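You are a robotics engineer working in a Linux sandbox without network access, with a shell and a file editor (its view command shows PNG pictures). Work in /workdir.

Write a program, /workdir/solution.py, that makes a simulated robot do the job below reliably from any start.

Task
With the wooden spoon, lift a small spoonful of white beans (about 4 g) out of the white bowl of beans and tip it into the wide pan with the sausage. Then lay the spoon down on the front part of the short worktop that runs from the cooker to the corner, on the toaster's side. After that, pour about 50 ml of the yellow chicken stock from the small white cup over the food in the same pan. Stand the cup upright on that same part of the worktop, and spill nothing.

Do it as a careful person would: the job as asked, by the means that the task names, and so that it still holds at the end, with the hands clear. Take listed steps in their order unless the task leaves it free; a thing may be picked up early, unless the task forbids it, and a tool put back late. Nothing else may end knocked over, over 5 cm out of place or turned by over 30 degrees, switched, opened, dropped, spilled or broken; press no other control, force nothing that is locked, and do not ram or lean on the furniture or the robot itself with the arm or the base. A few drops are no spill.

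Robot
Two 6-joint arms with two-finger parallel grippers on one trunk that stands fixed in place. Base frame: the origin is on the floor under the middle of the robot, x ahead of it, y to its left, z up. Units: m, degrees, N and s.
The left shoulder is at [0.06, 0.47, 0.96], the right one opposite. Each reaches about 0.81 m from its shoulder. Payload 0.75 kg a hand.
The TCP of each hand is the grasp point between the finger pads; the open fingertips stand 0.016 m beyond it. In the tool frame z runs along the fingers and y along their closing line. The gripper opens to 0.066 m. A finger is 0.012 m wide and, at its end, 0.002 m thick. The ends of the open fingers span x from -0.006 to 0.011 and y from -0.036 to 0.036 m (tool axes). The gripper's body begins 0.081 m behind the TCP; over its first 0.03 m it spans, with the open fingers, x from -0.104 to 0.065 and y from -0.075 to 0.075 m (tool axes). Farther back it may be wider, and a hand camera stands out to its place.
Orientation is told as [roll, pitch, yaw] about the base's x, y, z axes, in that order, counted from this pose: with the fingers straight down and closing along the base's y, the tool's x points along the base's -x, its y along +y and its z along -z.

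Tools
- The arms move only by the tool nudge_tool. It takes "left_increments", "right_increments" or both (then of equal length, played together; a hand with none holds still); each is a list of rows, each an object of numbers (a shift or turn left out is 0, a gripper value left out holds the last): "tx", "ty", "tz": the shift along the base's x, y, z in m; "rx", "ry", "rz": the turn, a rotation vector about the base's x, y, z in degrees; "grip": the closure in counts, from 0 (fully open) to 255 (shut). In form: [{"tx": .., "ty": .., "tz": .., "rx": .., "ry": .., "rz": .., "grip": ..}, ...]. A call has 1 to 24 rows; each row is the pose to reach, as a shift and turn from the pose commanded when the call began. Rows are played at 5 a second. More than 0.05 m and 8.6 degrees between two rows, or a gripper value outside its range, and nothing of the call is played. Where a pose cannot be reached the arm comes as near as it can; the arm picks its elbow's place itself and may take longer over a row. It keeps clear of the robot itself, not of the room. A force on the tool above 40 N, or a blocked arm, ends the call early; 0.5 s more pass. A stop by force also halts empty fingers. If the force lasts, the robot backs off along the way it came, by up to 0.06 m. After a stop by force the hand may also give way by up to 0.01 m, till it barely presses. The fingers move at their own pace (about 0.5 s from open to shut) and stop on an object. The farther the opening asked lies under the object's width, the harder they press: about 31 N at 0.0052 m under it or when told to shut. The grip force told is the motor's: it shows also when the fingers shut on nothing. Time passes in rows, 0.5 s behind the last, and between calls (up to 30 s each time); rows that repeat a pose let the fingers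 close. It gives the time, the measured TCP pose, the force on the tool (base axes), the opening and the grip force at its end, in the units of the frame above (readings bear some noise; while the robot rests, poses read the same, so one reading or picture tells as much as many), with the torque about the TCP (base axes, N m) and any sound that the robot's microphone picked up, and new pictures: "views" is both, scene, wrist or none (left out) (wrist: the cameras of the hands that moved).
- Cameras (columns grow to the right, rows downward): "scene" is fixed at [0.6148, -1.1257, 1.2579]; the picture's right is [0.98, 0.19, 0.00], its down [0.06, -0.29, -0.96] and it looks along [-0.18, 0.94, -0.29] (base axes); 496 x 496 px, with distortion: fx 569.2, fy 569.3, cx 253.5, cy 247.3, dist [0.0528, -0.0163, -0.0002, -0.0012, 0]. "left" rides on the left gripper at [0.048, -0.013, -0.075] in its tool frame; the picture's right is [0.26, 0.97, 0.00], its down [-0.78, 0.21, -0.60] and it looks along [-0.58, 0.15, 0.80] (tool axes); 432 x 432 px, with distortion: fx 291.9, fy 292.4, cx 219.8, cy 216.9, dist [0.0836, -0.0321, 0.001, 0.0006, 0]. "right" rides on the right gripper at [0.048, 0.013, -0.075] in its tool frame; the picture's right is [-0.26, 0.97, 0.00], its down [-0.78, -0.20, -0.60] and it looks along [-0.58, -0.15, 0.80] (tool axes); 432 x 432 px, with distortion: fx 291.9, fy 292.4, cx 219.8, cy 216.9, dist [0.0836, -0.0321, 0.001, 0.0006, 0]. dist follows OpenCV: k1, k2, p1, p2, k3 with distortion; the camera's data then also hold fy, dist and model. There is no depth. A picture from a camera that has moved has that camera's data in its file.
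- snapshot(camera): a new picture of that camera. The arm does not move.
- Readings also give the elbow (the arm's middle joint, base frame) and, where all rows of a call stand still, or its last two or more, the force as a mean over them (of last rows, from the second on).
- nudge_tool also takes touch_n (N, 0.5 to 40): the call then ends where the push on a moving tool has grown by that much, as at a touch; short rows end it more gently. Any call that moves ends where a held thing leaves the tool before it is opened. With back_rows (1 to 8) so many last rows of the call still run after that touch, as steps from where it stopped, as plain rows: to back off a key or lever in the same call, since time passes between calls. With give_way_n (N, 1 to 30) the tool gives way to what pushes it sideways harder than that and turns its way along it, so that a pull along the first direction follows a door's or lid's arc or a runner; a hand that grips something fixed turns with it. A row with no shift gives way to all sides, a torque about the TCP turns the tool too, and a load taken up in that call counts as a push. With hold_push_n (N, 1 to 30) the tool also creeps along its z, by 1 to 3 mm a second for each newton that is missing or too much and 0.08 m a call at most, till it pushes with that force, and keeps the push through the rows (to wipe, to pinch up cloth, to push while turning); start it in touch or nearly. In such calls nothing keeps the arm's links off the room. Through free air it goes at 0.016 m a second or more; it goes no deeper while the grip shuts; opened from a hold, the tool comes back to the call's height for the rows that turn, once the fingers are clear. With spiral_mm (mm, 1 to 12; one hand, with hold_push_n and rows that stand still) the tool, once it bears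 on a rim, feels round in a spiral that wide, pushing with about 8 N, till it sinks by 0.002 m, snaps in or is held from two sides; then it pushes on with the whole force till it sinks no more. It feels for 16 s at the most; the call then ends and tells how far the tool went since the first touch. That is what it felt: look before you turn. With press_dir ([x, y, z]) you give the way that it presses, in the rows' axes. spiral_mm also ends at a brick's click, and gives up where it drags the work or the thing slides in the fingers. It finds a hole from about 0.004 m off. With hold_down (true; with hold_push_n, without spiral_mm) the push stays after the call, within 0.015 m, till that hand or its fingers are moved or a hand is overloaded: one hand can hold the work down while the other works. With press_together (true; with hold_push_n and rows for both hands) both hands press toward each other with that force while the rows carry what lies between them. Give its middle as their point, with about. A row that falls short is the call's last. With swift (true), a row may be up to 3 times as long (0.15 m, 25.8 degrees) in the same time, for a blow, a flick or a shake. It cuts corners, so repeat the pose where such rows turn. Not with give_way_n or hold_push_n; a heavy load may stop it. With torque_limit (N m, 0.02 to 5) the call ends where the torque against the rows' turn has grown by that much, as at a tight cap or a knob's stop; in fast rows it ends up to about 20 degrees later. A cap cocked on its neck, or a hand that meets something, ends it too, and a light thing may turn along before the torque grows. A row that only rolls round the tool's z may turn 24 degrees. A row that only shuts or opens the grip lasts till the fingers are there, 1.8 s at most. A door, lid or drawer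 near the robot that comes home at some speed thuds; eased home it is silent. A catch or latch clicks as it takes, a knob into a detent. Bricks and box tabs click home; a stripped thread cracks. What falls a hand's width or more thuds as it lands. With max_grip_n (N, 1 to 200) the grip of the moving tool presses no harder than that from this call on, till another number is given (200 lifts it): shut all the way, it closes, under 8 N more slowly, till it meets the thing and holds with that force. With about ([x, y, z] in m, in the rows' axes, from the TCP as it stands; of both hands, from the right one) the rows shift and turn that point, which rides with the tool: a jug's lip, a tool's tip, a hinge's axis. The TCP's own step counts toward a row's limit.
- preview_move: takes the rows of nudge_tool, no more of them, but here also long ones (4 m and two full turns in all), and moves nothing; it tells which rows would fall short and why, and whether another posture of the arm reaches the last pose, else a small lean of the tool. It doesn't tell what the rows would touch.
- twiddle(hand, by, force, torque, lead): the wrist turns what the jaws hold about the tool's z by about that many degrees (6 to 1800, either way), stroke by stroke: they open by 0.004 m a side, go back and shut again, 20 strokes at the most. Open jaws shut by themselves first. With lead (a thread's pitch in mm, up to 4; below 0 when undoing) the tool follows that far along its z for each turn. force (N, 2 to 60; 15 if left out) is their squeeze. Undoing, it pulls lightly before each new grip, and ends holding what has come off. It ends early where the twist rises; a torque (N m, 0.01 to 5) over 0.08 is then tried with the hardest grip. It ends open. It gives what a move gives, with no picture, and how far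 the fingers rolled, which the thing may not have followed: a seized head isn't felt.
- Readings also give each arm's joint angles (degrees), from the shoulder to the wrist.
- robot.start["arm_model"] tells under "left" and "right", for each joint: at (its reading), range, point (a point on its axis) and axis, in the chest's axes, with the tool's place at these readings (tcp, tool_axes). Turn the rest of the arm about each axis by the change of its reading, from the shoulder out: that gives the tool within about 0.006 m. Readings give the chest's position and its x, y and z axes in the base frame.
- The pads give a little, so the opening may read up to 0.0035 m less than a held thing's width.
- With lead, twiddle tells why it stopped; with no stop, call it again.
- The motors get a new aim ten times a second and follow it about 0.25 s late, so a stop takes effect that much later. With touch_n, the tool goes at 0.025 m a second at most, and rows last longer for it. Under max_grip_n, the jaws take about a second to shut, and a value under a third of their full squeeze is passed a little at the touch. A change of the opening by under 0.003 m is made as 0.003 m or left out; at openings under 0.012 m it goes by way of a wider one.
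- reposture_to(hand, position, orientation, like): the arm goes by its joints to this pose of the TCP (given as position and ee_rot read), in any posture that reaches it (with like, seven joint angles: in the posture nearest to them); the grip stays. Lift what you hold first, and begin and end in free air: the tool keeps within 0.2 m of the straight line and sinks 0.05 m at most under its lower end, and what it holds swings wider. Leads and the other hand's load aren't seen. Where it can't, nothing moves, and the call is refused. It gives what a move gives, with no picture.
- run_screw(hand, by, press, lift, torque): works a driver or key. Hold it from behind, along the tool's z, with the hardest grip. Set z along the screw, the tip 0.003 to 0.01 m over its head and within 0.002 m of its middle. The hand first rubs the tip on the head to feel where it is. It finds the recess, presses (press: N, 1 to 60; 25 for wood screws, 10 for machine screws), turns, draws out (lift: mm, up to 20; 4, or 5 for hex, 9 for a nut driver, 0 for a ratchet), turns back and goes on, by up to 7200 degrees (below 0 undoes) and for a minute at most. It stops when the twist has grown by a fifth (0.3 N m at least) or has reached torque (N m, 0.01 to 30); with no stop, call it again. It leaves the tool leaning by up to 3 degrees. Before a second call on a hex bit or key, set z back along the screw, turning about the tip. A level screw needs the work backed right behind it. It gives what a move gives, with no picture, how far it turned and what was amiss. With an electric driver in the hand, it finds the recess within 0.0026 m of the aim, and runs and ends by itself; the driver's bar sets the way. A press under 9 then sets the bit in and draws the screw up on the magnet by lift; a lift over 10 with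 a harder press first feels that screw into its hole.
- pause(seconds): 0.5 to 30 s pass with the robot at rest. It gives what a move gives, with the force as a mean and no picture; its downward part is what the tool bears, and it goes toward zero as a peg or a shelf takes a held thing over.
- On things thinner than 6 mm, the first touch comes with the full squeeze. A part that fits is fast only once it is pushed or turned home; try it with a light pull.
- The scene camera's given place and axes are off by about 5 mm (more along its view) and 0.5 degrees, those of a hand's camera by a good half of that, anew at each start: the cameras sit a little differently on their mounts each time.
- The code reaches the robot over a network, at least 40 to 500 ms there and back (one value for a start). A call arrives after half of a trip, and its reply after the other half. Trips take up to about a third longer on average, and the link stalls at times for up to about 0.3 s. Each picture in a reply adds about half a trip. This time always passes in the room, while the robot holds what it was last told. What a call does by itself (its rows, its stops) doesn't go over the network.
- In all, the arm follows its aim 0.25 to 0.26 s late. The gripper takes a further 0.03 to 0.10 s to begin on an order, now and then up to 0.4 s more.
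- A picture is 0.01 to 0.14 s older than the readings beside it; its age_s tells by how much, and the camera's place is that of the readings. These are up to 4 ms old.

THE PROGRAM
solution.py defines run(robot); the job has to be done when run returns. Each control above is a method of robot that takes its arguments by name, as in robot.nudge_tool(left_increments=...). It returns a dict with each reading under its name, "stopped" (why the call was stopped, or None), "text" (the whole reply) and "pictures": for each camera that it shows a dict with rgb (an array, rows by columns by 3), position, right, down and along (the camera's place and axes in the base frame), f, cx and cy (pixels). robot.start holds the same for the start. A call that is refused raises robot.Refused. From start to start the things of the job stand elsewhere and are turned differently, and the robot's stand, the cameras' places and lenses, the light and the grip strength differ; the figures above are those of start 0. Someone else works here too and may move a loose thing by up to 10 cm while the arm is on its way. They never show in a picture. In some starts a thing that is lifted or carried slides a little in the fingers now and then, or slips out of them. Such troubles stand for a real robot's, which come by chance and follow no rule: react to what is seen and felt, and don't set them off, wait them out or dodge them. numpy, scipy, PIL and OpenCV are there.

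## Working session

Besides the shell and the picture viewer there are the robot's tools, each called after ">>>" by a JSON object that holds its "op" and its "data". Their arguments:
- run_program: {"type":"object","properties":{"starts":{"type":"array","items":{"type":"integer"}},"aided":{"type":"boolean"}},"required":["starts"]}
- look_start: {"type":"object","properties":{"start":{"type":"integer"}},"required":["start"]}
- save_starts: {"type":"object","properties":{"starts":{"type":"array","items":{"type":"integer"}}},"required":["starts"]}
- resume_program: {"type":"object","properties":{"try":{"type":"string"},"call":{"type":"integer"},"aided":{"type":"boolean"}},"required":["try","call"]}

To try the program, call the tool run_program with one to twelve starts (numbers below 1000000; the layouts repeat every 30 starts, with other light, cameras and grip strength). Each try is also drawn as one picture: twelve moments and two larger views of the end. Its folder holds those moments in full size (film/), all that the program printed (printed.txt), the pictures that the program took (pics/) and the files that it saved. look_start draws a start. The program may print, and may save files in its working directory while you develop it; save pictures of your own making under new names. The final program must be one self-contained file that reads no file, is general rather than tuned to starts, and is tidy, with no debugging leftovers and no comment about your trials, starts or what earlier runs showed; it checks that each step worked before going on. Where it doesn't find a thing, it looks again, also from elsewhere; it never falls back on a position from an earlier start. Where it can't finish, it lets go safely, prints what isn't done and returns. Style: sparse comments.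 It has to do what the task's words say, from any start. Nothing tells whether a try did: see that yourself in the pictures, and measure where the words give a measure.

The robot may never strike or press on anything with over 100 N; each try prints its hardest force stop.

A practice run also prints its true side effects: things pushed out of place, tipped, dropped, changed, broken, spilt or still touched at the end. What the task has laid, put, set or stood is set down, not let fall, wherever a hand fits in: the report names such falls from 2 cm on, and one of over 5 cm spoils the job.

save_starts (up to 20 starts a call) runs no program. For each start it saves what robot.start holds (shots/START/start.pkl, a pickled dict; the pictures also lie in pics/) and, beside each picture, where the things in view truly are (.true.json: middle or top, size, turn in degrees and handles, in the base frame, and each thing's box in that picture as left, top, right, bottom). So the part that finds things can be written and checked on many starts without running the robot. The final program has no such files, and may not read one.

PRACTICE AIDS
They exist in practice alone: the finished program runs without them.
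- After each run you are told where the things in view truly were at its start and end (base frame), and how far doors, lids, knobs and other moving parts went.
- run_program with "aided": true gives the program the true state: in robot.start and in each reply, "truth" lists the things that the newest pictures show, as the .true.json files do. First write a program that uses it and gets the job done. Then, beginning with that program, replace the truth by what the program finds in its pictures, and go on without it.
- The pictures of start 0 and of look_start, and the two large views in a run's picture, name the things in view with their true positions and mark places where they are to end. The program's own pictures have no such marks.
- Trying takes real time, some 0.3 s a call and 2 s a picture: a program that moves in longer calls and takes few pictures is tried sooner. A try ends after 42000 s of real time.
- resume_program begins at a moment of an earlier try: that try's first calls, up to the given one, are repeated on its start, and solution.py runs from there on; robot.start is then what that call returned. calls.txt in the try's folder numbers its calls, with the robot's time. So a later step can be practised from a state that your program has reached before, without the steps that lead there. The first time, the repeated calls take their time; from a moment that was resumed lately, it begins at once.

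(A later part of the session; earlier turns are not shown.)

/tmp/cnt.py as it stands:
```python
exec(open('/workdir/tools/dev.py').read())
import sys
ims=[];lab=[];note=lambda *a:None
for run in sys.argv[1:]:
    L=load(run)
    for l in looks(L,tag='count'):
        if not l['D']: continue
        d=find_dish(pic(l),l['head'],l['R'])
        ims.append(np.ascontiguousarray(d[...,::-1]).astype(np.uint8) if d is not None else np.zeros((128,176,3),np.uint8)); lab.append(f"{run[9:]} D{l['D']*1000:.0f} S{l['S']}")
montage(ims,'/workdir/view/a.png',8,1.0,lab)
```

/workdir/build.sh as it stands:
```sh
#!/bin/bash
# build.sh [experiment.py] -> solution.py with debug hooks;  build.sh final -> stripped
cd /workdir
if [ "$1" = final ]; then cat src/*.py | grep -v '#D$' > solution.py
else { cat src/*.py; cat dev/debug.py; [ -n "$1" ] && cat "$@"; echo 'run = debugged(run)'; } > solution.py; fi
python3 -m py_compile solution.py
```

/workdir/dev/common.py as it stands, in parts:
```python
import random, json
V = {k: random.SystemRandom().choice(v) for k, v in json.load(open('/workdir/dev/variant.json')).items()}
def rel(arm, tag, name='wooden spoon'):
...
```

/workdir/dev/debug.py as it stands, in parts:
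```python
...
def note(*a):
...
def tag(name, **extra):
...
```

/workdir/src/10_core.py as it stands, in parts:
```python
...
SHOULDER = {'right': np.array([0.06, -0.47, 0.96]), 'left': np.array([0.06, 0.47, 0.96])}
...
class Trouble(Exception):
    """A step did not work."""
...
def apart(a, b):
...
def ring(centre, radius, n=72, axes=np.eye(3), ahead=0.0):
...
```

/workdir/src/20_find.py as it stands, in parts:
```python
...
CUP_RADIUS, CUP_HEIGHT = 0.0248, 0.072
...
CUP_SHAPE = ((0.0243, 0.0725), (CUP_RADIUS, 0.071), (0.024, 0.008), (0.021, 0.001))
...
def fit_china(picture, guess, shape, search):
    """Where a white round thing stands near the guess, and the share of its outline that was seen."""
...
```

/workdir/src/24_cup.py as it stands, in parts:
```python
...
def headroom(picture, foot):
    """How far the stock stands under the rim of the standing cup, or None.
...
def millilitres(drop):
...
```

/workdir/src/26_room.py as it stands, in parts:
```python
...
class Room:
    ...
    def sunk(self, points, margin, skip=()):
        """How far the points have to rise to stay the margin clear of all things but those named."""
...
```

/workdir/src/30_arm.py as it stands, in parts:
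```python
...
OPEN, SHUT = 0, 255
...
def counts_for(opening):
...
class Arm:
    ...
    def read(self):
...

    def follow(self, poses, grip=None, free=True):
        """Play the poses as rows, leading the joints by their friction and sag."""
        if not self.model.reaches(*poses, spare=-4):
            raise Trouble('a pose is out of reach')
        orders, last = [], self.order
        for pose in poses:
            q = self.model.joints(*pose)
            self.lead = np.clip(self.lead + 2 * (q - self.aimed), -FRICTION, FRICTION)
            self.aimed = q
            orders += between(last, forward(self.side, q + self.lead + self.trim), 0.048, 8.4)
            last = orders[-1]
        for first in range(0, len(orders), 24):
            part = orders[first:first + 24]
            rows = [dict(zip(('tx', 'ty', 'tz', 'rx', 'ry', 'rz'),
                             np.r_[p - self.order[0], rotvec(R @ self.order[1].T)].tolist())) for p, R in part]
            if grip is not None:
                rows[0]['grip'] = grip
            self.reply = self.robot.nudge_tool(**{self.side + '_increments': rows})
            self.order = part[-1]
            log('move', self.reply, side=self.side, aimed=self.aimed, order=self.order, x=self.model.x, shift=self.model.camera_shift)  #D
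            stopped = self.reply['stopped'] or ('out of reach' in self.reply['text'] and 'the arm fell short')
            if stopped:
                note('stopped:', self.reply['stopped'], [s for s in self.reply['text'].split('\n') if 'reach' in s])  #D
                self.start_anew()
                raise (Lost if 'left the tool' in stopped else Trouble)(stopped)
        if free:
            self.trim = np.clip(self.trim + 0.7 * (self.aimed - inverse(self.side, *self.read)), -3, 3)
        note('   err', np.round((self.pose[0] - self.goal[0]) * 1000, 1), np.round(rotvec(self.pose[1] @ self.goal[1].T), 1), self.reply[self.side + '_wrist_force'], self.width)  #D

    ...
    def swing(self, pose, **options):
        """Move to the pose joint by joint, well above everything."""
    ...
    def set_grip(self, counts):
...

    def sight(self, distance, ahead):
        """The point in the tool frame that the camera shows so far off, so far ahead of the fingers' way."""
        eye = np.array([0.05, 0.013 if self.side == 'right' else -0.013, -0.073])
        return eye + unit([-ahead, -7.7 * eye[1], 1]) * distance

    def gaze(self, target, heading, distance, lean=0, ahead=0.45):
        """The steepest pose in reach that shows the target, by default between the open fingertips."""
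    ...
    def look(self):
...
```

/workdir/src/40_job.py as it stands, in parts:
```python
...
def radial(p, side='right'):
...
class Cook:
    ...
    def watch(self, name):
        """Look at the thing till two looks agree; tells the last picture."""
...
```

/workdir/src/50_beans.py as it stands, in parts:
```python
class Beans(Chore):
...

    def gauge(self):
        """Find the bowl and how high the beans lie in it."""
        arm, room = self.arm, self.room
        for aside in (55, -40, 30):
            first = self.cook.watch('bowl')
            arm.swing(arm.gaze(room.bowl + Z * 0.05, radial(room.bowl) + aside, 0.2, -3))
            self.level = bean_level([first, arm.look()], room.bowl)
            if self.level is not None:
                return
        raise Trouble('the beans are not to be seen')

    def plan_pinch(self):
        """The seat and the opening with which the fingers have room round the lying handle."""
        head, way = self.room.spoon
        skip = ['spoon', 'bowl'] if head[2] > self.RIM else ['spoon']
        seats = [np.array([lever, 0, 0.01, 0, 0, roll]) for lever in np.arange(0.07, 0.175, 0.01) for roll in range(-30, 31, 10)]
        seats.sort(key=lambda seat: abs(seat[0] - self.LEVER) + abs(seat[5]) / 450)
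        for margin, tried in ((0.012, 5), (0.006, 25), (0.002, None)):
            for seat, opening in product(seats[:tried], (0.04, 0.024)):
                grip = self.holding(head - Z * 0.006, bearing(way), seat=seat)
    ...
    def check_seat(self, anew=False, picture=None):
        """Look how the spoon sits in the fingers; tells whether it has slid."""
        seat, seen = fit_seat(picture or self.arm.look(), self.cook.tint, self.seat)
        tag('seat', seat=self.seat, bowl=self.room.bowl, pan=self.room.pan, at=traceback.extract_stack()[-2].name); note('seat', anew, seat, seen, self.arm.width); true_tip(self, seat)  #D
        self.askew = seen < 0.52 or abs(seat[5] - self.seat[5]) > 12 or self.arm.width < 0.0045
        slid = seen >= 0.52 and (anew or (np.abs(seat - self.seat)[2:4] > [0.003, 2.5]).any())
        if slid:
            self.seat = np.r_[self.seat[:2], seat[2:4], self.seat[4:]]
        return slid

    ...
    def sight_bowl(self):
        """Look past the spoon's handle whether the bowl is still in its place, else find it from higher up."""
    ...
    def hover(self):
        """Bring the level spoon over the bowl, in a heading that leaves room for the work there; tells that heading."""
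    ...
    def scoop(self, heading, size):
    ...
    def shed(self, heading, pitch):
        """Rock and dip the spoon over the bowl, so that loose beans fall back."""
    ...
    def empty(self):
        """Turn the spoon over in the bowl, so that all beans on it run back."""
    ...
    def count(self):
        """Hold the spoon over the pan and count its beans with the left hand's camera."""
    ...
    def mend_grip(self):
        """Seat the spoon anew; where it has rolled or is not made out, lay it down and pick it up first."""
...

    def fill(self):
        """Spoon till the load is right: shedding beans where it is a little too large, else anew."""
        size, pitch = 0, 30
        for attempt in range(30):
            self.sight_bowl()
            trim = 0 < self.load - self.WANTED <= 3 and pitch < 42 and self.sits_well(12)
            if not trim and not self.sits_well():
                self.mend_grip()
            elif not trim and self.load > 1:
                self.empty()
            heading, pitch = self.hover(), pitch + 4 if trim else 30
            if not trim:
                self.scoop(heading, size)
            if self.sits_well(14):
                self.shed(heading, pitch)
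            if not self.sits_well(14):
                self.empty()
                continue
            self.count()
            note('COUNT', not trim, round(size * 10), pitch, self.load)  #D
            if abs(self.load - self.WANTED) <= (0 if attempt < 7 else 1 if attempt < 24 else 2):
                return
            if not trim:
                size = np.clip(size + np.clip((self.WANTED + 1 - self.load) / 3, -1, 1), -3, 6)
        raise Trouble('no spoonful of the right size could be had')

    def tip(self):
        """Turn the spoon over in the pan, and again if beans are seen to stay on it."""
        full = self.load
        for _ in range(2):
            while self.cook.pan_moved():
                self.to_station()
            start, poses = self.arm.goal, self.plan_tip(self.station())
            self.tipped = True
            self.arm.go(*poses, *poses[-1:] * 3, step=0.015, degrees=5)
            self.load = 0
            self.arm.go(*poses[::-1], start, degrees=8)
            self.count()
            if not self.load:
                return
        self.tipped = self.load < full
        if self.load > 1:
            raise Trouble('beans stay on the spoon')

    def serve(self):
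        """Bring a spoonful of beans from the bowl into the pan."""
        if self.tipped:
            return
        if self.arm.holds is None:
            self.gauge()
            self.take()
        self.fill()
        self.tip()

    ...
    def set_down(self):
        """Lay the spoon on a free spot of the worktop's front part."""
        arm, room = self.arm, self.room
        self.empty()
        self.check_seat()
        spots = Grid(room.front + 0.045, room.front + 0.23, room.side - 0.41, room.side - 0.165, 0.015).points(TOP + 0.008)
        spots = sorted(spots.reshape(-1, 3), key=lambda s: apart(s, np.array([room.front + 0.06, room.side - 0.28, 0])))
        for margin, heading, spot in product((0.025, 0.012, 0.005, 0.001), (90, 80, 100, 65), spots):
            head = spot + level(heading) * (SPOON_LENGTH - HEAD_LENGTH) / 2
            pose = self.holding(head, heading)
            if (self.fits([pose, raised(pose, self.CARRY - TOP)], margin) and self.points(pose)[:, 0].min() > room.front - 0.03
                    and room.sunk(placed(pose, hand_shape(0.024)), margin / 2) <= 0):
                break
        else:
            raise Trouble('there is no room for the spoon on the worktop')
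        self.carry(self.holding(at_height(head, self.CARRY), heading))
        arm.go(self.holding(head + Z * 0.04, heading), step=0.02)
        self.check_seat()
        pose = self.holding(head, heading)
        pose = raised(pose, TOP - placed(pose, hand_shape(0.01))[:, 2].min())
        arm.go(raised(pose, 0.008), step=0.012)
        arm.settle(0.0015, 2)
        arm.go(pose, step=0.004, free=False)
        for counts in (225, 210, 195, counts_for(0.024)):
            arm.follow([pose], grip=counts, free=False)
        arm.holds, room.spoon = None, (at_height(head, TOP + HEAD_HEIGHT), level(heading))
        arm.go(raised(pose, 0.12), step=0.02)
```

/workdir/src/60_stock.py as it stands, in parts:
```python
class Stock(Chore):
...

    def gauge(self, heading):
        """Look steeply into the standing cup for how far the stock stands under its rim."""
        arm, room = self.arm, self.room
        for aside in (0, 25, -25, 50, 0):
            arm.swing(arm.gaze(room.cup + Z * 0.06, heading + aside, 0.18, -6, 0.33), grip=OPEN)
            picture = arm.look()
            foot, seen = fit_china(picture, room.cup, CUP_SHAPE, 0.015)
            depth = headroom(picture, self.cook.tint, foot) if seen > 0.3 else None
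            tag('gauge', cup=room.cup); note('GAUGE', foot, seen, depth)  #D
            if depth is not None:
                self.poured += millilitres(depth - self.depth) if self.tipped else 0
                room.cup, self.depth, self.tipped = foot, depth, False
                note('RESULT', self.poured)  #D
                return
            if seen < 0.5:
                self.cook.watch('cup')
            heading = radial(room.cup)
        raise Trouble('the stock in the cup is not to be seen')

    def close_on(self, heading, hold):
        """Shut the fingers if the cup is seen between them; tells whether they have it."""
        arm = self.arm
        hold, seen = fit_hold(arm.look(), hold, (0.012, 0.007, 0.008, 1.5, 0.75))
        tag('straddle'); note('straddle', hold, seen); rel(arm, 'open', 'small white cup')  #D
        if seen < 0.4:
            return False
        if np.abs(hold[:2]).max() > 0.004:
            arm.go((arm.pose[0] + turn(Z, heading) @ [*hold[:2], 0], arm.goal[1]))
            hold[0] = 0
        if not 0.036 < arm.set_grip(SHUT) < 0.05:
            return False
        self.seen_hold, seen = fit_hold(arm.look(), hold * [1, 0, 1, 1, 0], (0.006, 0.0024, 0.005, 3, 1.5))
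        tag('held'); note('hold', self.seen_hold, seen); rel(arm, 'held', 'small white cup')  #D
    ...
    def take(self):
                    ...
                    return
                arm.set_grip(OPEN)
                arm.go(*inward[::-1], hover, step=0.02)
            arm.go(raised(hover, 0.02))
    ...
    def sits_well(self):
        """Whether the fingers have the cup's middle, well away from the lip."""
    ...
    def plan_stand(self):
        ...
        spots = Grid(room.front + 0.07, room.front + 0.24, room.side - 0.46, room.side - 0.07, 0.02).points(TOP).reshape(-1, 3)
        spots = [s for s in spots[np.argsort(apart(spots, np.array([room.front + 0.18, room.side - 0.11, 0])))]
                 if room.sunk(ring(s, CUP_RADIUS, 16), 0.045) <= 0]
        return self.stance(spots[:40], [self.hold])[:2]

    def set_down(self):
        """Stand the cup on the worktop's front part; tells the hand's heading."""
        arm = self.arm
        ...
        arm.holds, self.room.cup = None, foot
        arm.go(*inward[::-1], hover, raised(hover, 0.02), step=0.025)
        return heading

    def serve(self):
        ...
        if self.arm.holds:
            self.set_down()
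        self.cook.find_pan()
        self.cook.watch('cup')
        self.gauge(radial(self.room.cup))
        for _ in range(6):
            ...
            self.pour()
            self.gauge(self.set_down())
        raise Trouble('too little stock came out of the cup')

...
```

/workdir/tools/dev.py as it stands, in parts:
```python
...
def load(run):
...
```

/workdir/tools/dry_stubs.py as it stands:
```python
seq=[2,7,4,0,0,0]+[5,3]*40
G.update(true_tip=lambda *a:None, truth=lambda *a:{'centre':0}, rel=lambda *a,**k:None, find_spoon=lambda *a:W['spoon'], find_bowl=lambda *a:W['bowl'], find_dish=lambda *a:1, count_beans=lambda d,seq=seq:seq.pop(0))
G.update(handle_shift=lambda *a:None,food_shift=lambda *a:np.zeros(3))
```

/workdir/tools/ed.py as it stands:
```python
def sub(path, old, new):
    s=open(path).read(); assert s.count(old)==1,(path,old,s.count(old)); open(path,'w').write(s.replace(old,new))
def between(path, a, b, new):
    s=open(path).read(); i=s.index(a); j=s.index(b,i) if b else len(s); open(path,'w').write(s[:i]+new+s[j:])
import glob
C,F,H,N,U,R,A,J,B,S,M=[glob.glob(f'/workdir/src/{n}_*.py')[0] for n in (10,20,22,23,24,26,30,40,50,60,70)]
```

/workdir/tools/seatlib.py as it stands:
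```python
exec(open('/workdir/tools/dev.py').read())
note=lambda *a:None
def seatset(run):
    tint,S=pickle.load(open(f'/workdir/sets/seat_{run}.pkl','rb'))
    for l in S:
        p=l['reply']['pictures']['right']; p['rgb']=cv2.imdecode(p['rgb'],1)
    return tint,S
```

```bash
cd /workdir && cat > /tmp/e.py <<'E'
exec(open('/workdir/tools/ed.py').read())
between(S,"    def gauge(self, heading):","    def close_on",'''    def gauge(self):
        """Look steeply into the standing cup for how far the stock stands under its rim."""
        arm, room = self.arm, self.room
        for aside, lean in ((-10, 3), (20, -3), (-25, -6), (45, 0), (0, -6)):
            arm.swing(arm.gaze(room.cup + Z * 0.06, radial(room.cup) + aside, 0.18, lean, 0.33), grip=OPEN)
            picture = arm.look()
            foot, seen = fit_china(picture, room.cup, CUP_SHAPE, 0.015)
            depth = headroom(picture, foot) if seen > 0.3 else None
            tag('gauge', cup=room.cup); note('GAUGE', foot, seen, depth)  #D
            if depth is not None:
                self.poured += millilitres(depth - self.depth) if self.tipped else 0
                room.cup, self.depth, self.tipped = foot, depth, False
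                note('RESULT', self.poured)  #D
                return
            if seen < 0.5:
                self.cook.watch('cup')
        raise Trouble('the stock in the cup is not to be seen')

''')
sub(S,'''        spots = [s for s in spots[np.argsort(apart(spots, np.array([room.front + 0.18, room.side - 0.11, 0])))]
                 if room.sunk(ring(s, CUP_RADIUS, 16), 0.045) <= 0]
''','''        cost = apart(spots, np.array([room.front + 0.18, room.side - 0.11, 0])) + 0.1 * (apart(spots, SHOULDER['right']) > 0.525)
        spots = [s for s in spots[np.argsort(cost)] if room.sunk(ring(s, CUP_RADIUS, 16), 0.045) <= 0]
''')
sub(S,'''"""Stand the cup on the worktop's front part; tells the hand's heading."""''','''"""Stand the cup on the worktop's front part."""''')
sub(S,'''        arm.set_grip(OPEN)
        rel(arm, 'free\'''','''        arm.let_go(OPEN)
        rel(arm, 'free\'''')
sub(S,"step=0.025)\n        return heading\n","step=0.025)\n")
sub(S,"self.gauge(radial(self.room.cup))","self.gauge()")
s=open(S).read().replace("            self.gauge(self.set_down())\n","            self.set_down()\n            self.gauge()\n"); open(S,'w').write(s)
sub(B,'''        for counts in (225, 210, 195, counts_for(0.024)):
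            arm.follow([pose], grip=counts, free=False)
''','''        arm.let_go(counts_for(0.024))
''')
sub(A,'''    def sight(self''','''    def let_go(self, counts):
        """Ease the fingers off what they hold, then open them to these counts."""
        steps = [counts_for(self.width + more) for more in (-0.001, 0.0025, 0.006)]
        self.follow([self.goal] * 8, grip=np.repeat([*steps, counts], 2), free=False)

    def sight(self''')
sub(A,'''            if grip is not None:
                rows[0]['grip'] = grip
''','''            for row, counts in zip(rows, np.ravel(grip)):
                row['grip'] = int(counts)
''')
sub(A,"def follow(self, poses, grip=None, free=True):","def follow(self, poses, grip=(), free=True):")
sub(B,"abs(seat[5] - self.seat[5]) > 12","abs(seat[5] - self.seat[5]) > 15")
between(B,"    def fill(self):","    def tip(self):",'''    def fill(self):
        """Spoon till the load is right; a load that is a little too large gets one steeper dip first."""
        size, scoops, trim = 0, 0, False
        for _ in range(30):
            self.sight_bowl()
            trim = not trim and 0 < self.load - self.WANTED <= 2 and self.sits_well(12)
            if not trim and not self.sits_well():
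                self.mend_grip()
            elif not trim and self.load > 1:
                self.empty()
            heading = self.hover()
            if not trim:
                self.scoop(heading, size)
            if self.sits_well(14):
                self.shed(heading, 35 if trim else 30)
            if not self.sits_well(14):
                self.empty()
                continue
            self.count()
            note('COUNT', not trim, round(size * 10), 35 if trim else 30, self.load)  #D
            scoops += not trim
            if abs(self.load - self.WANTED) <= (0 if scoops < 4 else 1 if scoops < 18 else 2):
                return
            if not trim:
                size = np.clip(size + np.clip((self.WANTED + 0.5 - self.load) / 3, -1, 1), -3, 6)
        raise Trouble('no spoonful of the right size could be had')

''')
sub('/workdir/dev/common.py',"import random, json\nV = {k: random.SystemRandom().choice(v) for k, v in json.load(open('/workdir/dev/variant.json')).items()}","V = {'dry': 0}")
E
python3 /tmp/e.py; ./build.sh dev/common.py; time OMP_NUM_THREADS=1 timeout 570 python3 tools/dry.py 'range(30)' '[0]' SETBACK
```

```text
30 runs 0 bad; rows 1029.0 calls 165.0
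real	0m28.845s
user	0m54.808s
sys	0m0.588s
```

```bash
cd /workdir && cat > /tmp/e.py <<'E'
exec(open('/workdir/tools/ed.py').read())
sub(A,"for more in (-0.001, 0.0025, 0.006)]\n        self.follow([self.goal] * 8,","for more in (-0.001, 0.0025, 0.006, 0.0095)]\n        self.follow([self.goal] * 10,")
E
python3 /tmp/e.py; ./build.sh dev/common.py; OMP_NUM_THREADS=1 timeout 570 python3 tools/dry.py 'range(30)' '[1,2,3,4]' SETBACK; grep -c 'open(' solution.py; grep 'open(' solution.py
```

```text
1.1 ok (0.004, ['persist', 'serve', 'fill', 'mend_grip', 'reseat', 'go']) ['Not done: pour the stock, stand the cup on the worktop (there is no room for the hand at the cup).'] SETBACK there is no room for the hand at the cup [('serve', 1671), ('take', 1521), ('stance', 1478)]
22.1,3.2 ok (0.18, ['persist', 'serve', 'take', 'go']) 
23.2 ok (0.176, ['persist', 'serve', 'take', 'go']) 
19.3,23.3,24.3 ok  ['Not done: pour the stock, stand the cup on the worktop (the pan is out of reach).'] SETBACK the pan is out of reach [('serve', 1672), ('pour', 1615), ('bring', 1603), ('plan_pour', 1583)]
10.4,29.4 ok (0.003, ['persist', 'serve', 'fill', 'mend_grip', 'reseat', 'go']) 
120 runs 9 bad; rows 1038.0 calls 167.0
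2
LOG, NOTES = [], open('notes.txt', 'w')
            pickle.dump(LOG, open('log.pkl', 'wb'))
```

>>> {"op": "run_program", "data": {"starts": [120,121,122,135,136,143,145,148]}}

```text
start 120: the program ran to its end; ended at 526 s after 267 calls; force stops 0; side effects: none; picture: runs/030_start120/film.png
truly, at the start (base frame, m): wooden spoon middle [0.402, -0.352, 0.92], turned 93.0 degrees; bean bowl middle [0.532, -0.484, 0.95], turned 83.0 degrees; saute pan middle [0.455, 0.054, 0.967], turned -154.0 degrees; short worktop top [0.52, -0.39, 0.914], turned -90.0 degrees; small white cup middle [0.509, -0.331, 0.95], turned -128.0 degrees; phone middle [0.425, 0.695, 0.918], turned -72.0 degrees
truly, at the end (base frame, m): wooden spoon middle [0.407, -0.384, 0.92], turned 90.0 degrees; bean bowl middle [0.532, -0.485, 0.95], turned 82.0 degrees; saute pan middle [0.455, 0.054, 0.967], turned -154.0 degrees; short worktop top [0.52, -0.39, 0.914], turned -90.0 degrees; small white cup middle [0.512, -0.244, 0.95], turned -94.0 degrees; phone middle [0.425, 0.695, 0.918], turned -72.0 degrees
truly, parts that move: toaster cancel button slides from 0 (shut) to 2 (open) mm: -0 at the start, -0 to -0 on the way, -0 at the end; toaster browning dial turns from 0 (shut) to 250 (open) degrees: 100 at the start, 100 to 100 on the way, 100 at the end; gadget drawer slides from 0 (shut) to 380 (open) mm: 0 at the start, 0 to 0 on the way, 0 at the end; toaster lever slides from 0 (shut) to 76 (open) mm: -0 at the start, -0 to -0 on the way, -0 at the end; microwave time dial turns from 0 (shut) to 240 (open) degrees: 0 at the start, 0 to 0 on the way, 0 at the end; microwave stop button slides from 0 (shut) to 2 (open) mm: -0 at the start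, -0 to -0 on the way, -0 at the end; microwave start button slides from 0 (shut) to 2 (open) mm: -0 at the start, -0 to -0 on the way, -0 at the end; rear right ring knob turns from 0 (shut) to 165 (open) degrees: 0 at the start, 0 to 0 on the way, 0 at the end

start 121: the program ran to its end; ended at 370 s after 220 calls; force stops 0; side effects: none; picture: runs/030_start121/film.png
truly, at the start (base frame, m): wooden spoon middle [0.352, -0.352, 0.92], turned 93.0 degrees; bean bowl middle [0.483, -0.343, 0.95], turned 177.0 degrees; saute pan middle [0.404, 0.054, 0.967], turned -154.0 degrees; short worktop top [0.47, -0.39, 0.914], turned -90.0 degrees; small white cup middle [0.47, -0.23, 0.95], turned -90.0 degrees; phone middle [0.375, 0.695, 0.918], turned -72.0 degrees; saucepan middle [0.626, 0.52, 0.992], turned 142.0 degrees
truly, at the end (base frame, m): wooden spoon middle [0.361, -0.516, 0.92], turned 89.0 degrees; bean bowl middle [0.483, -0.343, 0.95], turned 177.0 degrees; saute pan middle [0.404, 0.054, 0.967], turned -154.0 degrees; short worktop top [0.47, -0.39, 0.914], turned -90.0 degrees; small white cup middle [0.395, -0.217, 0.95], turned -14.0 degrees; phone middle [0.375, 0.695, 0.918], turned -72.0 degrees; saucepan middle [0.626, 0.52, 0.992], turned 142.0 degrees
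truly, parts that move: toaster cancel button slides from 0 (shut) to 2 (open) mm: -0 at the start, -0 to -0 on the way, -0 at the end; toaster browning dial turns from 0 (shut) to 250 (open) degrees: 100 at the start, 100 to 100 on the way, 100 at the end; gadget drawer slides from 0 (shut) to 380 (open) mm: 0 at the start, 0 to 0 on the way, 0 at the end; toaster lever slides from 0 (shut) to 76 (open) mm: -0 at the start, -0 to -0 on the way, -0 at the end; microwave start button slides from 0 (shut) to 2 (open) mm: -0 at the start, -0 to -0 on the way, -0 at the end; microwave stop button slides from 0 (shut) to 2 (open) mm: -0 at the start, -0 to -0 on the way, -0 at the end; microwave time dial turns from 0 (shut) to 240 (open) degrees: 0 at the start, 0 to 0 on the way, 0 at the end; oven dial turns from 0 (shut) to 260 (open) degrees: 0 at the start, 0 to 0 on the way, 0 at the end

start 122: the program ran to its end; ended at 248 s after 134 calls; force stops 0; side effects: none; picture: runs/030_start122/film.png
truly, at the start (base frame, m): wooden spoon middle [0.352, -0.352, 0.92], turned 93.0 degrees; bean bowl middle [0.478, -0.553, 0.95], turned -88.0 degrees; saute pan middle [0.405, 0.054, 0.967], turned -154.0 degrees; short worktop top [0.47, -0.39, 0.914], turned -90.0 degrees; small white cup middle [0.493, -0.28, 0.95], turned -60.0 degrees; phone middle [0.375, 0.695, 0.918], turned -72.0 degrees; toaster cancel button middle [0.595, -0.468, 0.952], slid to -0.0 (shut 0.0, open 0.002); saucepan middle [0.626, 0.52, 0.992], turned 142.0 degrees; toaster browning dial middle [0.583, -0.527, 0.952], turned to 100.0 degrees (shut 0.0, open 250.0)
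truly, at the end (base frame, m): wooden spoon middle [0.363, -0.397, 0.92], turned 89.0 degrees; bean bowl middle [0.478, -0.553, 0.95], turned -88.0 degrees; saute pan middle [0.405, 0.054, 0.967], turned -154.0 degrees; short worktop top [0.47, -0.39, 0.914], turned -90.0 degrees; small white cup middle [0.473, -0.258, 0.95], turned -48.0 degrees; phone middle [0.375, 0.695, 0.918], turned -72.0 degrees; toaster cancel button middle [0.595, -0.468, 0.952], slid to -0.0 (shut 0.0, open 0.002); saucepan middle [0.626, 0.52, 0.992], turned 142.0 degrees; toaster browning dial middle [0.583, -0.527, 0.952], turned to 100.0 degrees (shut 0.0, open 250.0)
truly, parts that move: toaster cancel button slides from 0 (shut) to 2 (open) mm: -0 at the start, -0 to -0 on the way, -0 at the end; toaster browning dial turns from 0 (shut) to 250 (open) degrees: 100 at the start, 100 to 100 on the way, 100 at the end; gadget drawer slides from 0 (shut) to 380 (open) mm: 0 at the start, 0 to 0 on the way, 0 at the end; toaster lever slides from 0 (shut) to 76 (open) mm: -0 at the start, -0 to -0 on the way, -0 at the end; oven dial turns from 0 (shut) to 260 (open) degrees: 0 at the start, 0 to 0 on the way, 0 at the end; rear right ring knob turns from 0 (shut) to 165 (open) degrees: 0 at the start, 0 to 0 on the way, 0 at the end; front right ring knob turns from 0 (shut) to 165 (open) degrees: 0 at the start, 0 to 0 on the way, 0 at the end; oven light button slides from 0 (shut) to 2 (open) mm: -0 at the start, -0 to -0 on the way, -0 at the end

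start 135: the program ran to its end; ended at 534 s after 267 calls; force stops 0; side effects: none; picture: runs/030_start135/film.png
truly, at the start (base frame, m): wooden spoon middle [0.35, -0.377, 0.92], turned -86.0 degrees; bean bowl middle [0.49, -0.455, 0.95], turned 90.0 degrees; saute pan middle [0.479, 0.027, 0.967], turned -176.0 degrees; short worktop top [0.47, -0.39, 0.914], turned -90.0 degrees; small white cup middle [0.463, -0.288, 0.95], turned -135.0 degrees; phone middle [0.375, 0.695, 0.918], turned -72.0 degrees; toaster browning dial middle [0.584, -0.527, 0.952], turned to 100.0 degrees (shut 0.0, open 250.0); saucepan middle [0.626, 0.52, 0.992], turned 142.0 degrees
truly, at the end (base frame, m): wooden spoon middle [0.365, -0.319, 0.92], turned 65.0 degrees; bean bowl middle [0.491, -0.456, 0.95], turned 89.0 degrees; saute pan middle [0.479, 0.027, 0.967], turned -176.0 degrees; short worktop top [0.47, -0.39, 0.914], turned -90.0 degrees; small white cup middle [0.473, -0.299, 0.95], turned 141.0 degrees; phone middle [0.375, 0.695, 0.918], turned -72.0 degrees; toaster browning dial middle [0.584, -0.527, 0.952], turned to 100.0 degrees (shut 0.0, open 250.0); saucepan middle [0.626, 0.52, 0.992], turned 142.0 degrees
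truly, parts that move: toaster browning dial turns from 0 (shut) to 250 (open) degrees: 100 at the start, 100 to 100 on the way, 100 at the end; gadget drawer slides from 0 (shut) to 380 (open) mm: 0 at the start, 0 to 0 on the way, 0 at the end; toaster lever slides from 0 (shut) to 76 (open) mm: -0 at the start, -0 to -0 on the way, -0 at the end; toaster cancel button slides from 0 (shut) to 2 (open) mm: -0 at the start, -0 to -0 on the way, -0 at the end; oven dial turns from 0 (shut) to 260 (open) degrees: 0 at the start, 0 to 0 on the way, 0 at the end; rear right ring knob turns from 0 (shut) to 165 (open) degrees: 0 at the start, 0 to 0 on the way, 0 at the end; front right ring knob turns from 0 (shut) to 165 (open) degrees: 0 at the start, 0 to 0 on the way, 0 at the end; oven light button slides from 0 (shut) to 2 (open) mm: -0 at the start, -0 to -0 on the way, -0 at the end

start 136: the program ran to its end; ended at 200 s after 134 calls; force stops 0; side effects: none; picture: runs/030_start136/film.png
truly, at the start (base frame, m): wooden spoon middle [0.402, -0.352, 0.92], turned 93.0 degrees; bean bowl middle [0.544, -0.417, 0.95], turned -88.0 degrees; saute pan middle [0.455, 0.054, 0.967], turned -154.0 degrees; small white cup middle [0.559, -0.294, 0.95], turned 2.0 degrees; phone middle [0.425, 0.695, 0.918], turned -72.0 degrees
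truly, at the end (base frame, m): wooden spoon middle [0.404, -0.515, 0.92], turned 89.0 degrees; bean bowl middle [0.544, -0.417, 0.95], turned -88.0 degrees; saute pan middle [0.455, 0.054, 0.967], turned -154.0 degrees; small white cup middle [0.517, -0.259, 0.95], turned 14.0 degrees; phone middle [0.425, 0.695, 0.918], turned -72.0 degrees
truly, parts that move: toaster browning dial turns from 0 (shut) to 250 (open) degrees: 100 at the start, 100 to 100 on the way, 100 at the end; gadget drawer slides from 0 (shut) to 380 (open) mm: 0 at the start, 0 to 0 on the way, 0 at the end; toaster lever slides from 0 (shut) to 76 (open) mm: -0 at the start, -0 to -0 on the way, -0 at the end; toaster cancel button slides from 0 (shut) to 2 (open) mm: -0 at the start, -0 to -0 on the way, -0 at the end; oven dial turns from 0 (shut) to 260 (open) degrees: 0 at the start, 0 to 0 on the way, 0 at the end; rear right ring knob turns from 0 (shut) to 165 (open) degrees: 0 at the start, 0 to 0 on the way, 0 at the end; front right ring knob turns from 0 (shut) to 165 (open) degrees: 0 at the start, 0 to 0 on the way, 0 at the end

start 143: the program ran to its end; ended at 2757 s after 1442 calls; force stops 0; side effects: none; picture: runs/030_start143/film.png
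truly, at the start (base frame, m): wooden spoon middle [0.402, -0.352, 0.92], turned 93.0 degrees; bean bowl middle [0.53, -0.519, 0.95], turned -175.0 degrees; saute pan middle [0.455, 0.054, 0.967], turned -154.0 degrees; short worktop top [0.52, -0.39, 0.914], turned -90.0 degrees; small white cup middle [0.535, -0.355, 0.95], turned -49.0 degrees; phone middle [0.425, 0.695, 0.918], turned -72.0 degrees
truly, at the end (base frame, m): wooden spoon middle [0.413, -0.359, 0.92], turned 89.0 degrees; bean bowl middle [0.532, -0.523, 0.95], turned 177.0 degrees; saute pan middle [0.455, 0.054, 0.967], turned -154.0 degrees; short worktop top [0.52, -0.39, 0.914], turned -90.0 degrees; small white cup middle [0.535, -0.355, 0.95], turned -49.0 degrees; phone middle [0.425, 0.695, 0.918], turned -72.0 degrees
truly, parts that move: toaster cancel button slides from 0 (shut) to 2 (open) mm: -0 at the start, -0 to -0 on the way, -0 at the end; toaster browning dial turns from 0 (shut) to 250 (open) degrees: 100 at the start, 100 to 100 on the way, 100 at the end; gadget drawer slides from 0 (shut) to 380 (open) mm: 0 at the start, 0 to 0 on the way, 0 at the end; toaster lever slides from 0 (shut) to 76 (open) mm: -0 at the start, -0 to -0 on the way, -0 at the end; microwave time dial turns from 0 (shut) to 240 (open) degrees: 0 at the start, 0 to 0 on the way, 0 at the end; microwave stop button slides from 0 (shut) to 2 (open) mm: -0 at the start, -0 to -0 on the way, -0 at the end; microwave start button slides from 0 (shut) to 2 (open) mm: -0 at the start, -0 to -0 on the way, -0 at the end; oven dial turns from 0 (shut) to 260 (open) degrees: 0 at the start, 0 to 0 on the way, 0 at the end
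Not done: tip the beans into the pan, lay the spoon down, pour the stock, stand the cup on the worktop (no spoonful of the right size could be had).

start 145: the program ran to its end; ended at 425 s after 224 calls; force stops 0; side effects: none; picture: runs/030_start145/film.png
truly, at the start (base frame, m): wooden spoon middle [0.402, -0.352, 0.92], turned 93.0 degrees; bean bowl middle [0.539, -0.479, 0.95], turned 89.0 degrees; saute pan middle [0.455, 0.054, 0.967], turned -154.0 degrees; short worktop top [0.52, -0.39, 0.914], turned -90.0 degrees; small white cup middle [0.485, -0.277, 0.95], turned -12.0 degrees; phone middle [0.425, 0.695, 0.918], turned -72.0 degrees
truly, at the end (base frame, m): wooden spoon middle [0.408, -0.366, 0.92], turned 90.0 degrees; bean bowl middle [0.54, -0.481, 0.95], turned 85.0 degrees; saute pan middle [0.455, 0.054, 0.967], turned -154.0 degrees; short worktop top [0.52, -0.39, 0.914], turned -90.0 degrees; small white cup middle [0.52, -0.259, 0.95], turned 5.0 degrees; phone middle [0.425, 0.695, 0.918], turned -72.0 degrees
truly, parts that move: toaster cancel button slides from 0 (shut) to 2 (open) mm: -0 at the start, -0 to -0 on the way, -0 at the end; toaster browning dial turns from 0 (shut) to 250 (open) degrees: 100 at the start, 100 to 100 on the way, 100 at the end; gadget drawer slides from 0 (shut) to 380 (open) mm: 0 at the start, 0 to 0 on the way, 0 at the end; toaster lever slides from 0 (shut) to 76 (open) mm: -0 at the start, -0 to -0 on the way, -0 at the end; rear right ring knob turns from 0 (shut) to 165 (open) degrees: 0 at the start, 0 to 0 on the way, 0 at the end; oven dial turns from 0 (shut) to 260 (open) degrees: 0 at the start, 0 to 0 on the way, 0 at the end; front right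 ring knob turns from 0 (shut) to 165 (open) degrees: 0 at the start, 0 to 0 on the way, 0 at the end

start 148: the program ran to its end; ended at 544 s after 330 calls; force stops 0; side effects: none; picture: runs/030_start148/film.png
truly, at the start (base frame, m): wooden spoon middle [0.353, -0.323, 0.92], turned -81.0 degrees; bean bowl middle [0.494, -0.445, 0.95], turned 88.0 degrees; saute pan middle [0.305, 0.09, 0.967], turned 175.0 degrees; short worktop top [0.47, -0.39, 0.914], turned -90.0 degrees; small white cup middle [0.521, -0.274, 0.95], turned 169.0 degrees; phone middle [0.375, 0.695, 0.918], turned -72.0 degrees; saucepan middle [0.626, 0.52, 0.992], turned 142.0 degrees; toaster browning dial middle [0.583, -0.527, 0.952], turned to 100.0 degrees (shut 0.0, open 250.0); salt pig middle [0.651, -0.249, 0.973], turned -108.0 degrees
truly, at the end (base frame, m): wooden spoon middle [0.357, -0.302, 0.92], turned 91.0 degrees; bean bowl middle [0.495, -0.446, 0.95], turned 86.0 degrees; saute pan middle [0.305, 0.09, 0.967], turned 175.0 degrees; short worktop top [0.47, -0.39, 0.914], turned -90.0 degrees; small white cup middle [0.486, -0.258, 0.95], turned 146.0 degrees; phone middle [0.375, 0.695, 0.918], turned -72.0 degrees; saucepan middle [0.626, 0.52, 0.992], turned 142.0 degrees; toaster browning dial middle [0.583, -0.527, 0.952], turned to 100.0 degrees (shut 0.0, open 250.0); salt pig middle [0.651, -0.249, 0.973], turned -108.0 degrees
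truly, parts that move: toaster browning dial turns from 0 (shut) to 250 (open) degrees: 100 at the start, 100 to 100 on the way, 100 at the end; gadget drawer slides from 0 (shut) to 380 (open) mm: 0 at the start, 0 to 0 on the way, 0 at the end; toaster lever slides from 0 (shut) to 76 (open) mm: -0 at the start, -0 to -0 on the way, -0 at the end; toaster cancel button slides from 0 (shut) to 2 (open) mm: -0 at the start, -0 to -0 on the way, -0 at the end; rear right ring knob turns from 0 (shut) to 165 (open) degrees: 0 at the start, 0 to 0 on the way, 0 at the end; oven dial turns from 0 (shut) to 260 (open) degrees: 0 at the start, 0 to 0 on the way, 0 at the end; front right ring knob turns from 0 (shut) to 165 (open) degrees: 0 at the start, 0 to 0 on the way, 0 at the end; oven door turns from 0 (shut) to 88 (open) degrees: 0 at the start, 0 to 0 on the way, 0 at the end
```

```bash
cd /workdir; python3 tools/brief.py 030 | cut -c1-900; cat tools/cnt.py; grep -v '   err' runs/030_start143/notes.txt | cut -c1-130 | sed -n '1,90p'
```

```text
030_start120 83min {dry:0} R D0s30=3 D5s30=3 R D10s30=3 D15s30=6 s35=6 D10s30=3 TIP LAID pour71off87 49.6ml
030_start121 78min {dry:0} R D0s30=2 D8s30=2 D17s30=2 D25s30=4 TIP LAID pour73off15 50.9ml
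030_start122 83min {dry:0} R D0s30=4 TIP LAID pour68off10 52.7ml
030_start135 91min {dry:0} R D0s30=3 D5s30=0 R D15s30=6 s35=0 D10s30=7 D2s30=5 TIP LAID pour69off92 50.1ml
030_start136 63min {dry:0} R D0s30=4 TIP LAID pour73off92 48.4ml
030_start143 62min {dry:0} <50 stopped in row 8  left the too> <77 stopped in row 5  left the too> R D0s30=1 R <278 RESET> R R D10s30=3 R R D15s30=5 R D13s30=7 R <550 there is no free way to carry > R <580 RESET> <606 stopped in row 5  left the too> R R R R R R D0s30=0 R R R R R R R R R R R R R R R R <1225 RESET> R R R R R R R D10s30=0 <1428 no spoonful of the right size > <1428 Traceback (most recent call la>
030_start145 79min {dry:0} R D0s30=5 s35=5 D-2s30=3 D3s30=5 s35=3 D2s30=3 TIP LAID pour72off102 52.1ml
030_start148 84min {dry:0} R D0s30=5 s35=5 R <130 RESET> R D-2s30=0 <189 RESET> R R D8s30=4 TIP LAID pour69off0 52.0ml
exec(open('/workdir/tools/dev.py').read())
import sys
ims=[];lab=[];N=[];note=lambda *a:N.append(a)
mode=sys.argv[1]
for run in sys.argv[2:]:
    if not os.path.exists(f'/workdir/runs/{run}/log.pkl'): continue
    L=load(run); got=[]
    for l in looks(L,tag='count'):
        d=find_dish(pic(l),l['head'],l['R'])
        if d is None: got.append((cv2.resize(bgr(pic(l)),(176,128)),run[9:]+' none',9)); continue
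        c=count_beans(d); im=np.ascontiguousarray(np.clip(d[...,::-1]*235/np.percentile(d,99.7),0,255)).astype(np.uint8); b,m=count_beans.masks
        if 'm' in mode: im[b&~shrink(b,3)]=(255,0,0)
        dots(im,cells(m),r=1)
        got.append((im,f"{run[9:]} {N[-1][1]}/{N[-1][2]}={c:.1f}",c))
    if 'z' not in mode: got=[g for g in got if g[2]>0.3]
    if 'l' in mode: got=got[-1:]
    ims+=[g[0] for g in got]; lab+=[g[1] for g in got]
montage(ims,'/workdir/view/a.png',min(8,len(ims)),1.0,lab)
[0] V {'dry': 0}
[14] fingers [-0.7  3.  -0.6] 0.85
[14] model 8 [ 0.1493 -0.173   1.1938  0.3384 -1.5327 -0.1694 -0.3993 -0.001   0.0014 -0.0009 -0.0001] (np.float64(0.3500000000000
[16] pan [0.556  0.1045 0.944 ]
[20] bowl [ 0.5301 -0.5148  0.914 ]
[22] bowl [ 0.5299 -0.5149  0.914 ]
[24] bean level 0.9540000000000001 0.8214976978873999
[26] spoon (array([ 0.3939, -0.2233,  0.925 ]), array([-0.0584,  0.9983, -0.    ], dtype=float32))
[28] spoon (array([ 0.3938, -0.2234,  0.925 ]), array([-0.058 ,  0.9983, -0.    ], dtype=float32))
[28] pinch 0.012 [0.11 0.   0.01 0.   0.   0.  ] 0.04
[30] spoon 0.11 [-0.0002 -0.0003  0.    ] [-0.0001 -0.      0.    ]
[32] spoon 0.07 [-0.0001  0.0004  0.    ] [-0.0003 -0.      0.    ]
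[34] spoon 0.025 [ 0.0252 -0.0514  0.    ] None
[37] spoon (array([ 0.4238, -0.2771,  0.925 ]), array([-0.0881,  0.9961, -0.    ], dtype=float32))
[39] spoon (array([ 0.4236, -0.2776,  0.925 ]), array([-0.0905,  0.9959, -0.    ], dtype=float32))
[39] pinch 0.012 [0.11 0.   0.01 0.   0.   0.  ] 0.04
[41] spoon 0.11 [0. 0. 0.] [-0.0002 -0.      0.    ]
[44] spoon 0.07 [ 0.0001 -0.0001  0.    ] [-0.0001 -0.      0.    ]
[46] spoon 0.025 [-0.0005  0.0002  0.    ] [-0.0003 -0.      0.    ]
[50] stopped: stopped in row 8 (right hand): the held thing left the tool; the commanded pose is now the measured one []
[50] SETBACK stopped in row 8 (right hand): the held thing left the tool; the commanded pose is now the measured one [('serve', 13
[54] bowl [ 0.5303 -0.515   0.914 ]
[56] bowl [ 0.5303 -0.5151  0.914 ]
[58] bean level 0.9550000000000001 0.8194322250766584
[60] spoon None
[62] spoon (array([ 0.4139, -0.293 ,  0.925 ]), array([-0.0911,  0.9958, -0.    ], dtype=float32))
[64] spoon (array([ 0.4113, -0.2877,  0.925 ]), array([-0.1018,  0.9948, -0.    ], dtype=float32))
[66] spoon (array([ 0.4115, -0.2876,  0.925 ]), array([-0.1027,  0.9947, -0.    ], dtype=float32))
[66] pinch 0.012 [0.11 0.   0.01 0.   0.   0.  ] 0.04
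[68] spoon 0.11 [ 0.     -0.0003  0.    ] [-0.0002 -0.      0.    ]
[70] spoon 0.07 [ 0.0002 -0.      0.    ] [-0. -0.  0.]
[72] spoon 0.025 [-0.0001  0.0001  0.    ] [-0.0002 -0.      0.    ]
[77] stopped: stopped in row 5 (right hand): the held thing left the tool; the commanded pose is now the measured one []
[77] SETBACK stopped in row 5 (right hand): the held thing left the tool; the commanded pose is now the measured one [('serve', 13
[81] bowl [ 0.5301 -0.5152  0.914 ]
[83] bowl [ 0.5304 -0.5151  0.914 ]
[85] bean level 0.9550000000000001 0.7978096315280836
[87] spoon None
[89] spoon (array([ 0.417 , -0.2956,  0.925 ]), array([-0.0918,  0.9958, -0.    ], dtype=float32))
[91] spoon (array([ 0.4149, -0.2901,  0.925 ]), array([-0.1025,  0.9947, -0.    ], dtype=float32))
[93] spoon (array([ 0.4149, -0.2897,  0.925 ]), array([-0.1025,  0.9947, -0.    ], dtype=float32))
[93] pinch 0.012 [0.11 0.   0.01 0.   0.   0.  ] 0.04
[95] spoon 0.11 [-0.     -0.0002  0.    ] [-0.0002 -0.      0.    ]
[97] spoon 0.07 [ 0.     -0.0001  0.    ] [-0.0002 -0.      0.    ]
[99] spoon 0.025 [-0.0002  0.0003  0.    ] [-0.0002 -0.      0.    ]
[104] seat True [ 0.1069 -0.0011  0.0061 -0.1451 -0.1928  4.8235] 0.8055555555555556 0.0095
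[106] bowl 0.19 [-0.0003  0.0002  0.    ] 0.37777777777777777
[106] seat False [ 0.1087 -0.0011  0.0068 -0.2444 -0.2565  6.6964] 0.8055555555555556 0.0095
[106] rest 0.02 105 0.03
[108] seat False [ 0.1091 -0.0006  0.0072 -0.2935 -0.3018  6.2474] 0.7777777777777778 0.0095
[118] seat True [ 0.1088 -0.001  -0.001  20.9753 -0.598   1.3624] 0.6956521739130435 0.0076
[118] HOVER 0.02 46 60
[121] seat False [ 0.1091 -0.0008 -0.0012 21.2658 -0.3966  5.8539] 0.6376811594202898 0.0076
[125] seat False [ 0.109  -0.0007 -0.0015 14.4467 -0.2238 13.352 ] 0.5857142857142857 0.0072
[129] seat False [ 0.1101 -0.0008 -0.0011 16.2001 -0.1912  6.1223] 0.5797101449275363 0.0076
[133] dish [-0.002 -0.002 -0.003  4.429] 0.8666666666666667
[133] beans 1 0.8
[133] COUNT True 0 30 1
[136] bowl 0.19 [0.0001 0.0005 0.    ] 0.28888888888888886
[136] seat False [ 0.1089 -0.0009 -0.0063 22.3135 -0.2645 10.1482] 0.6086956521739131 0.0065
[136] HOVER 0.02 46 60
[139] seat False [ 0.1089 -0.0012 -0.0058 23.4055 -0.4204  5.8957] 0.5942028985507246 0.0065
[144] seat False [ 0.1091 -0.0004 -0.0051 16.3785 -0.5742  1.5227] 0.5588235294117647 0.0065
[148] seat False [  0.1108  -0.0006  -0.0048  17.7245  -0.5829 -11.5593] 0.5 0.0065
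[148] HOVER 0.02 46 60
[149] EMPTY 0.012 50 -55
[153] bowl 0.19 [-0.0002 -0.0001  0.    ] 0.32222222222222224
[153] seat False [ 0.1087 -0.0007 -0.0063 15.8784 -0.5923  0.4166] 0.6231884057971014 0.0065
[153] HOVER 0.02 46 60
[156] seat False [ 0.1088 -0.0009 -0.0059 16.3723 -0.53   -0.2977] 0.6086956521739131 0.0065
[161] seat False [ 0.1102 -0.0003 -0.0061 13.0725 -0.0074  5.622 ] 0.5 0.0061
[161] HOVER 0.02 46 60
[162] EMPTY 0.012 50 -55
[166] bowl 0.19 [-0.     -0.0001  0.    ] 0.34444444444444444
[166] seat False [ 0.1089 -0.0008 -0.0073 18.7968 -0.525  -0.8731] 0.6323529411764706 0.0061
[166] HOVER 0.02 46 60
[169] seat False [ 0.109  -0.0007 -0.0069 19.4129 -0.6093 -0.2573] 0.5735294117647058 0.0061
[175] seat False [ 0.1104 -0.0002 -0.0076 17.9176  0.1023 14.6037] 0.5074626865671642 0.0061
[175] HOVER 0.02 46 60
[176] EMPTY 0.012 50 -55
[180] bowl 0.19 [ 0.     -0.0003  0.    ] 0.35555555555555557
[180] seat False [ 0.1085 -0.0011 -0.0069 19.0706 -0.7315 -0.6304] 0.6231884057971014 0.0061
[180] HOVER 0.02 46 60
[183] seat False [ 0.1087 -0.0008 -0.0072 19.399  -0.541   0.0157] 0.6176470588235294 0.0061
[186] seat False [ 0.1094 -0.0002 -0.0085 17.2136 -0.4666 -7.9965] 0.5 0.0061
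[186] HOVER 0.02 46 60
[187] EMPTY 0.012 50 -55
[191] bowl 0.19 [-0.0001  0.001   0.    ] 0.36666666666666664
[191] seat False [ 0.1084 -0.0009 -0.0073 19.5003 -0.6509 -0.2797] 0.6176470588235294 0.0061
[191] HOVER 0.02 46 60
```

```bash
cd /workdir && cat tools/showseat.py tools/seateval2.py; for r in runs/030_*; do echo -n "$r "; grep -h '] seat' $r/notes.txt | awk '{print $(NF-1)}' | sort -n | awk '{a[NR]=$1} END {printf("n=%d min %.2f p10 %.2f med %.2f max %.2f\n",NR,a[1],a[int(NR*0.1)+1],a[int(NR/2)+1],a[NR])}'; done; ls -la runs/030_start143/log.pkl
```

```text
import sys; exec(open('/workdir/tools/dev.py').read())
note=lambda *a:None
L=load(sys.argv[1]); tint=Picture(L[0]['reply'],Model('right')).tint()
ims=[]
for n in map(int,sys.argv[2:]):
    l=L[n]; P=pic(l); seat,seen=fit_seat(P,tint,l['seat'])
    im=bgr(P); on,_,vis=held_outline(P,seat[None]); dots(im,on[0][vis[0]],(0,255,0),r=1)
    cv2.putText(im,f'{n} {seen:.2f} '+str(np.round(seat*[1000,1000,1000,1,1,1]).astype(int)),(3,425),0,0.5,(255,255,255),1); ims.append(im)
while len(ims)%4: ims.append(0*ims[0])
cv2.imwrite('/workdir/view/a.png',np.vstack([np.hstack(ims[i:i+4]) for i in range(0,len(ims),4)]))
exec(open('/workdir/tools/seatlib.py').read())
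import multiprocessing as mp
cv2.setNumThreads(1)
def one(f):
    run=os.path.basename(f)[5:-4]; tint,S=seatset(run); out=[]
    lev=[l['lever'] for l in S]
    for i,l in enumerate(S):
        if l['at'] in('to_station','count'): continue
        P=pic(l); g0=np.r_[np.median(lev[max(0,i-1):i+2])+np.random.default_rng(i).normal(0,0.002),0,0,20 if P.width<0.008 else 0,0,0]
        s,g=fit_seat(P,tint,g0); s2=np.r_[g0[0],0,s[2:4],0,0]
        out.append([s[3]-l['lean'],((P.hand[1]@placed(seat_pose(s2),X*0.03)+P.hand[0])[2]-(l['head']+l['way']*0.03)[2])*1000,g,P.width*1e4,s[3]])
    out=np.array(out); out[:,:2]-=np.median(out[:,:2],axis=0); return out
with mp.Pool(2) as pool: r=np.concatenate(pool.map(one,sorted(glob.glob('/workdir/sets/seat_*'))))
q=lambda v:np.percentile(np.abs(v),[50,90,99]).round(1)
print(len(r),'lean',q(r[:,0]),'tipz',q(r[:,1]),'seen',np.percentile(r[:,2],[1,5,50]).round(2))
print('   out',[f'a{x[4]:.0f}({x[0]:+.0f})z{x[1]:.0f}g{x[2]:.2f}w{x[3]:.0f}' for x in r if abs(x[1])>8 or x[2]<0.55])
runs/030_start120 n=33 min 0.61 p10 0.71 med 0.83 max 0.88
runs/030_start121 n=21 min 0.58 p10 0.71 med 0.78 max 0.85
runs/030_start122 n=9 min 0.52 p10 0.52 med 0.82 max 0.84
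runs/030_start135 n=29 min 0.62 p10 0.72 med 0.82 max 0.88
runs/030_start136 n=9 min 0.71 p10 0.71 med 0.85 max 0.88
runs/030_start143 n=268 min 0.41 p10 0.51 med 0.61 max 0.83
runs/030_start145 n=25 min 0.63 p10 0.69 med 0.82 max 0.89
runs/030_start148 n=44 min 0.61 p10 0.74 med 0.81 max 0.92
-rw-r--r-- 1 agent agent 27441397 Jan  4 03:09 runs/030_start143/log.pkl
```

```bash
cd /workdir && python3 tools/showseat.py 030_start143 104 118 129 148 153 161 175 186
```

```text
(no output)
```

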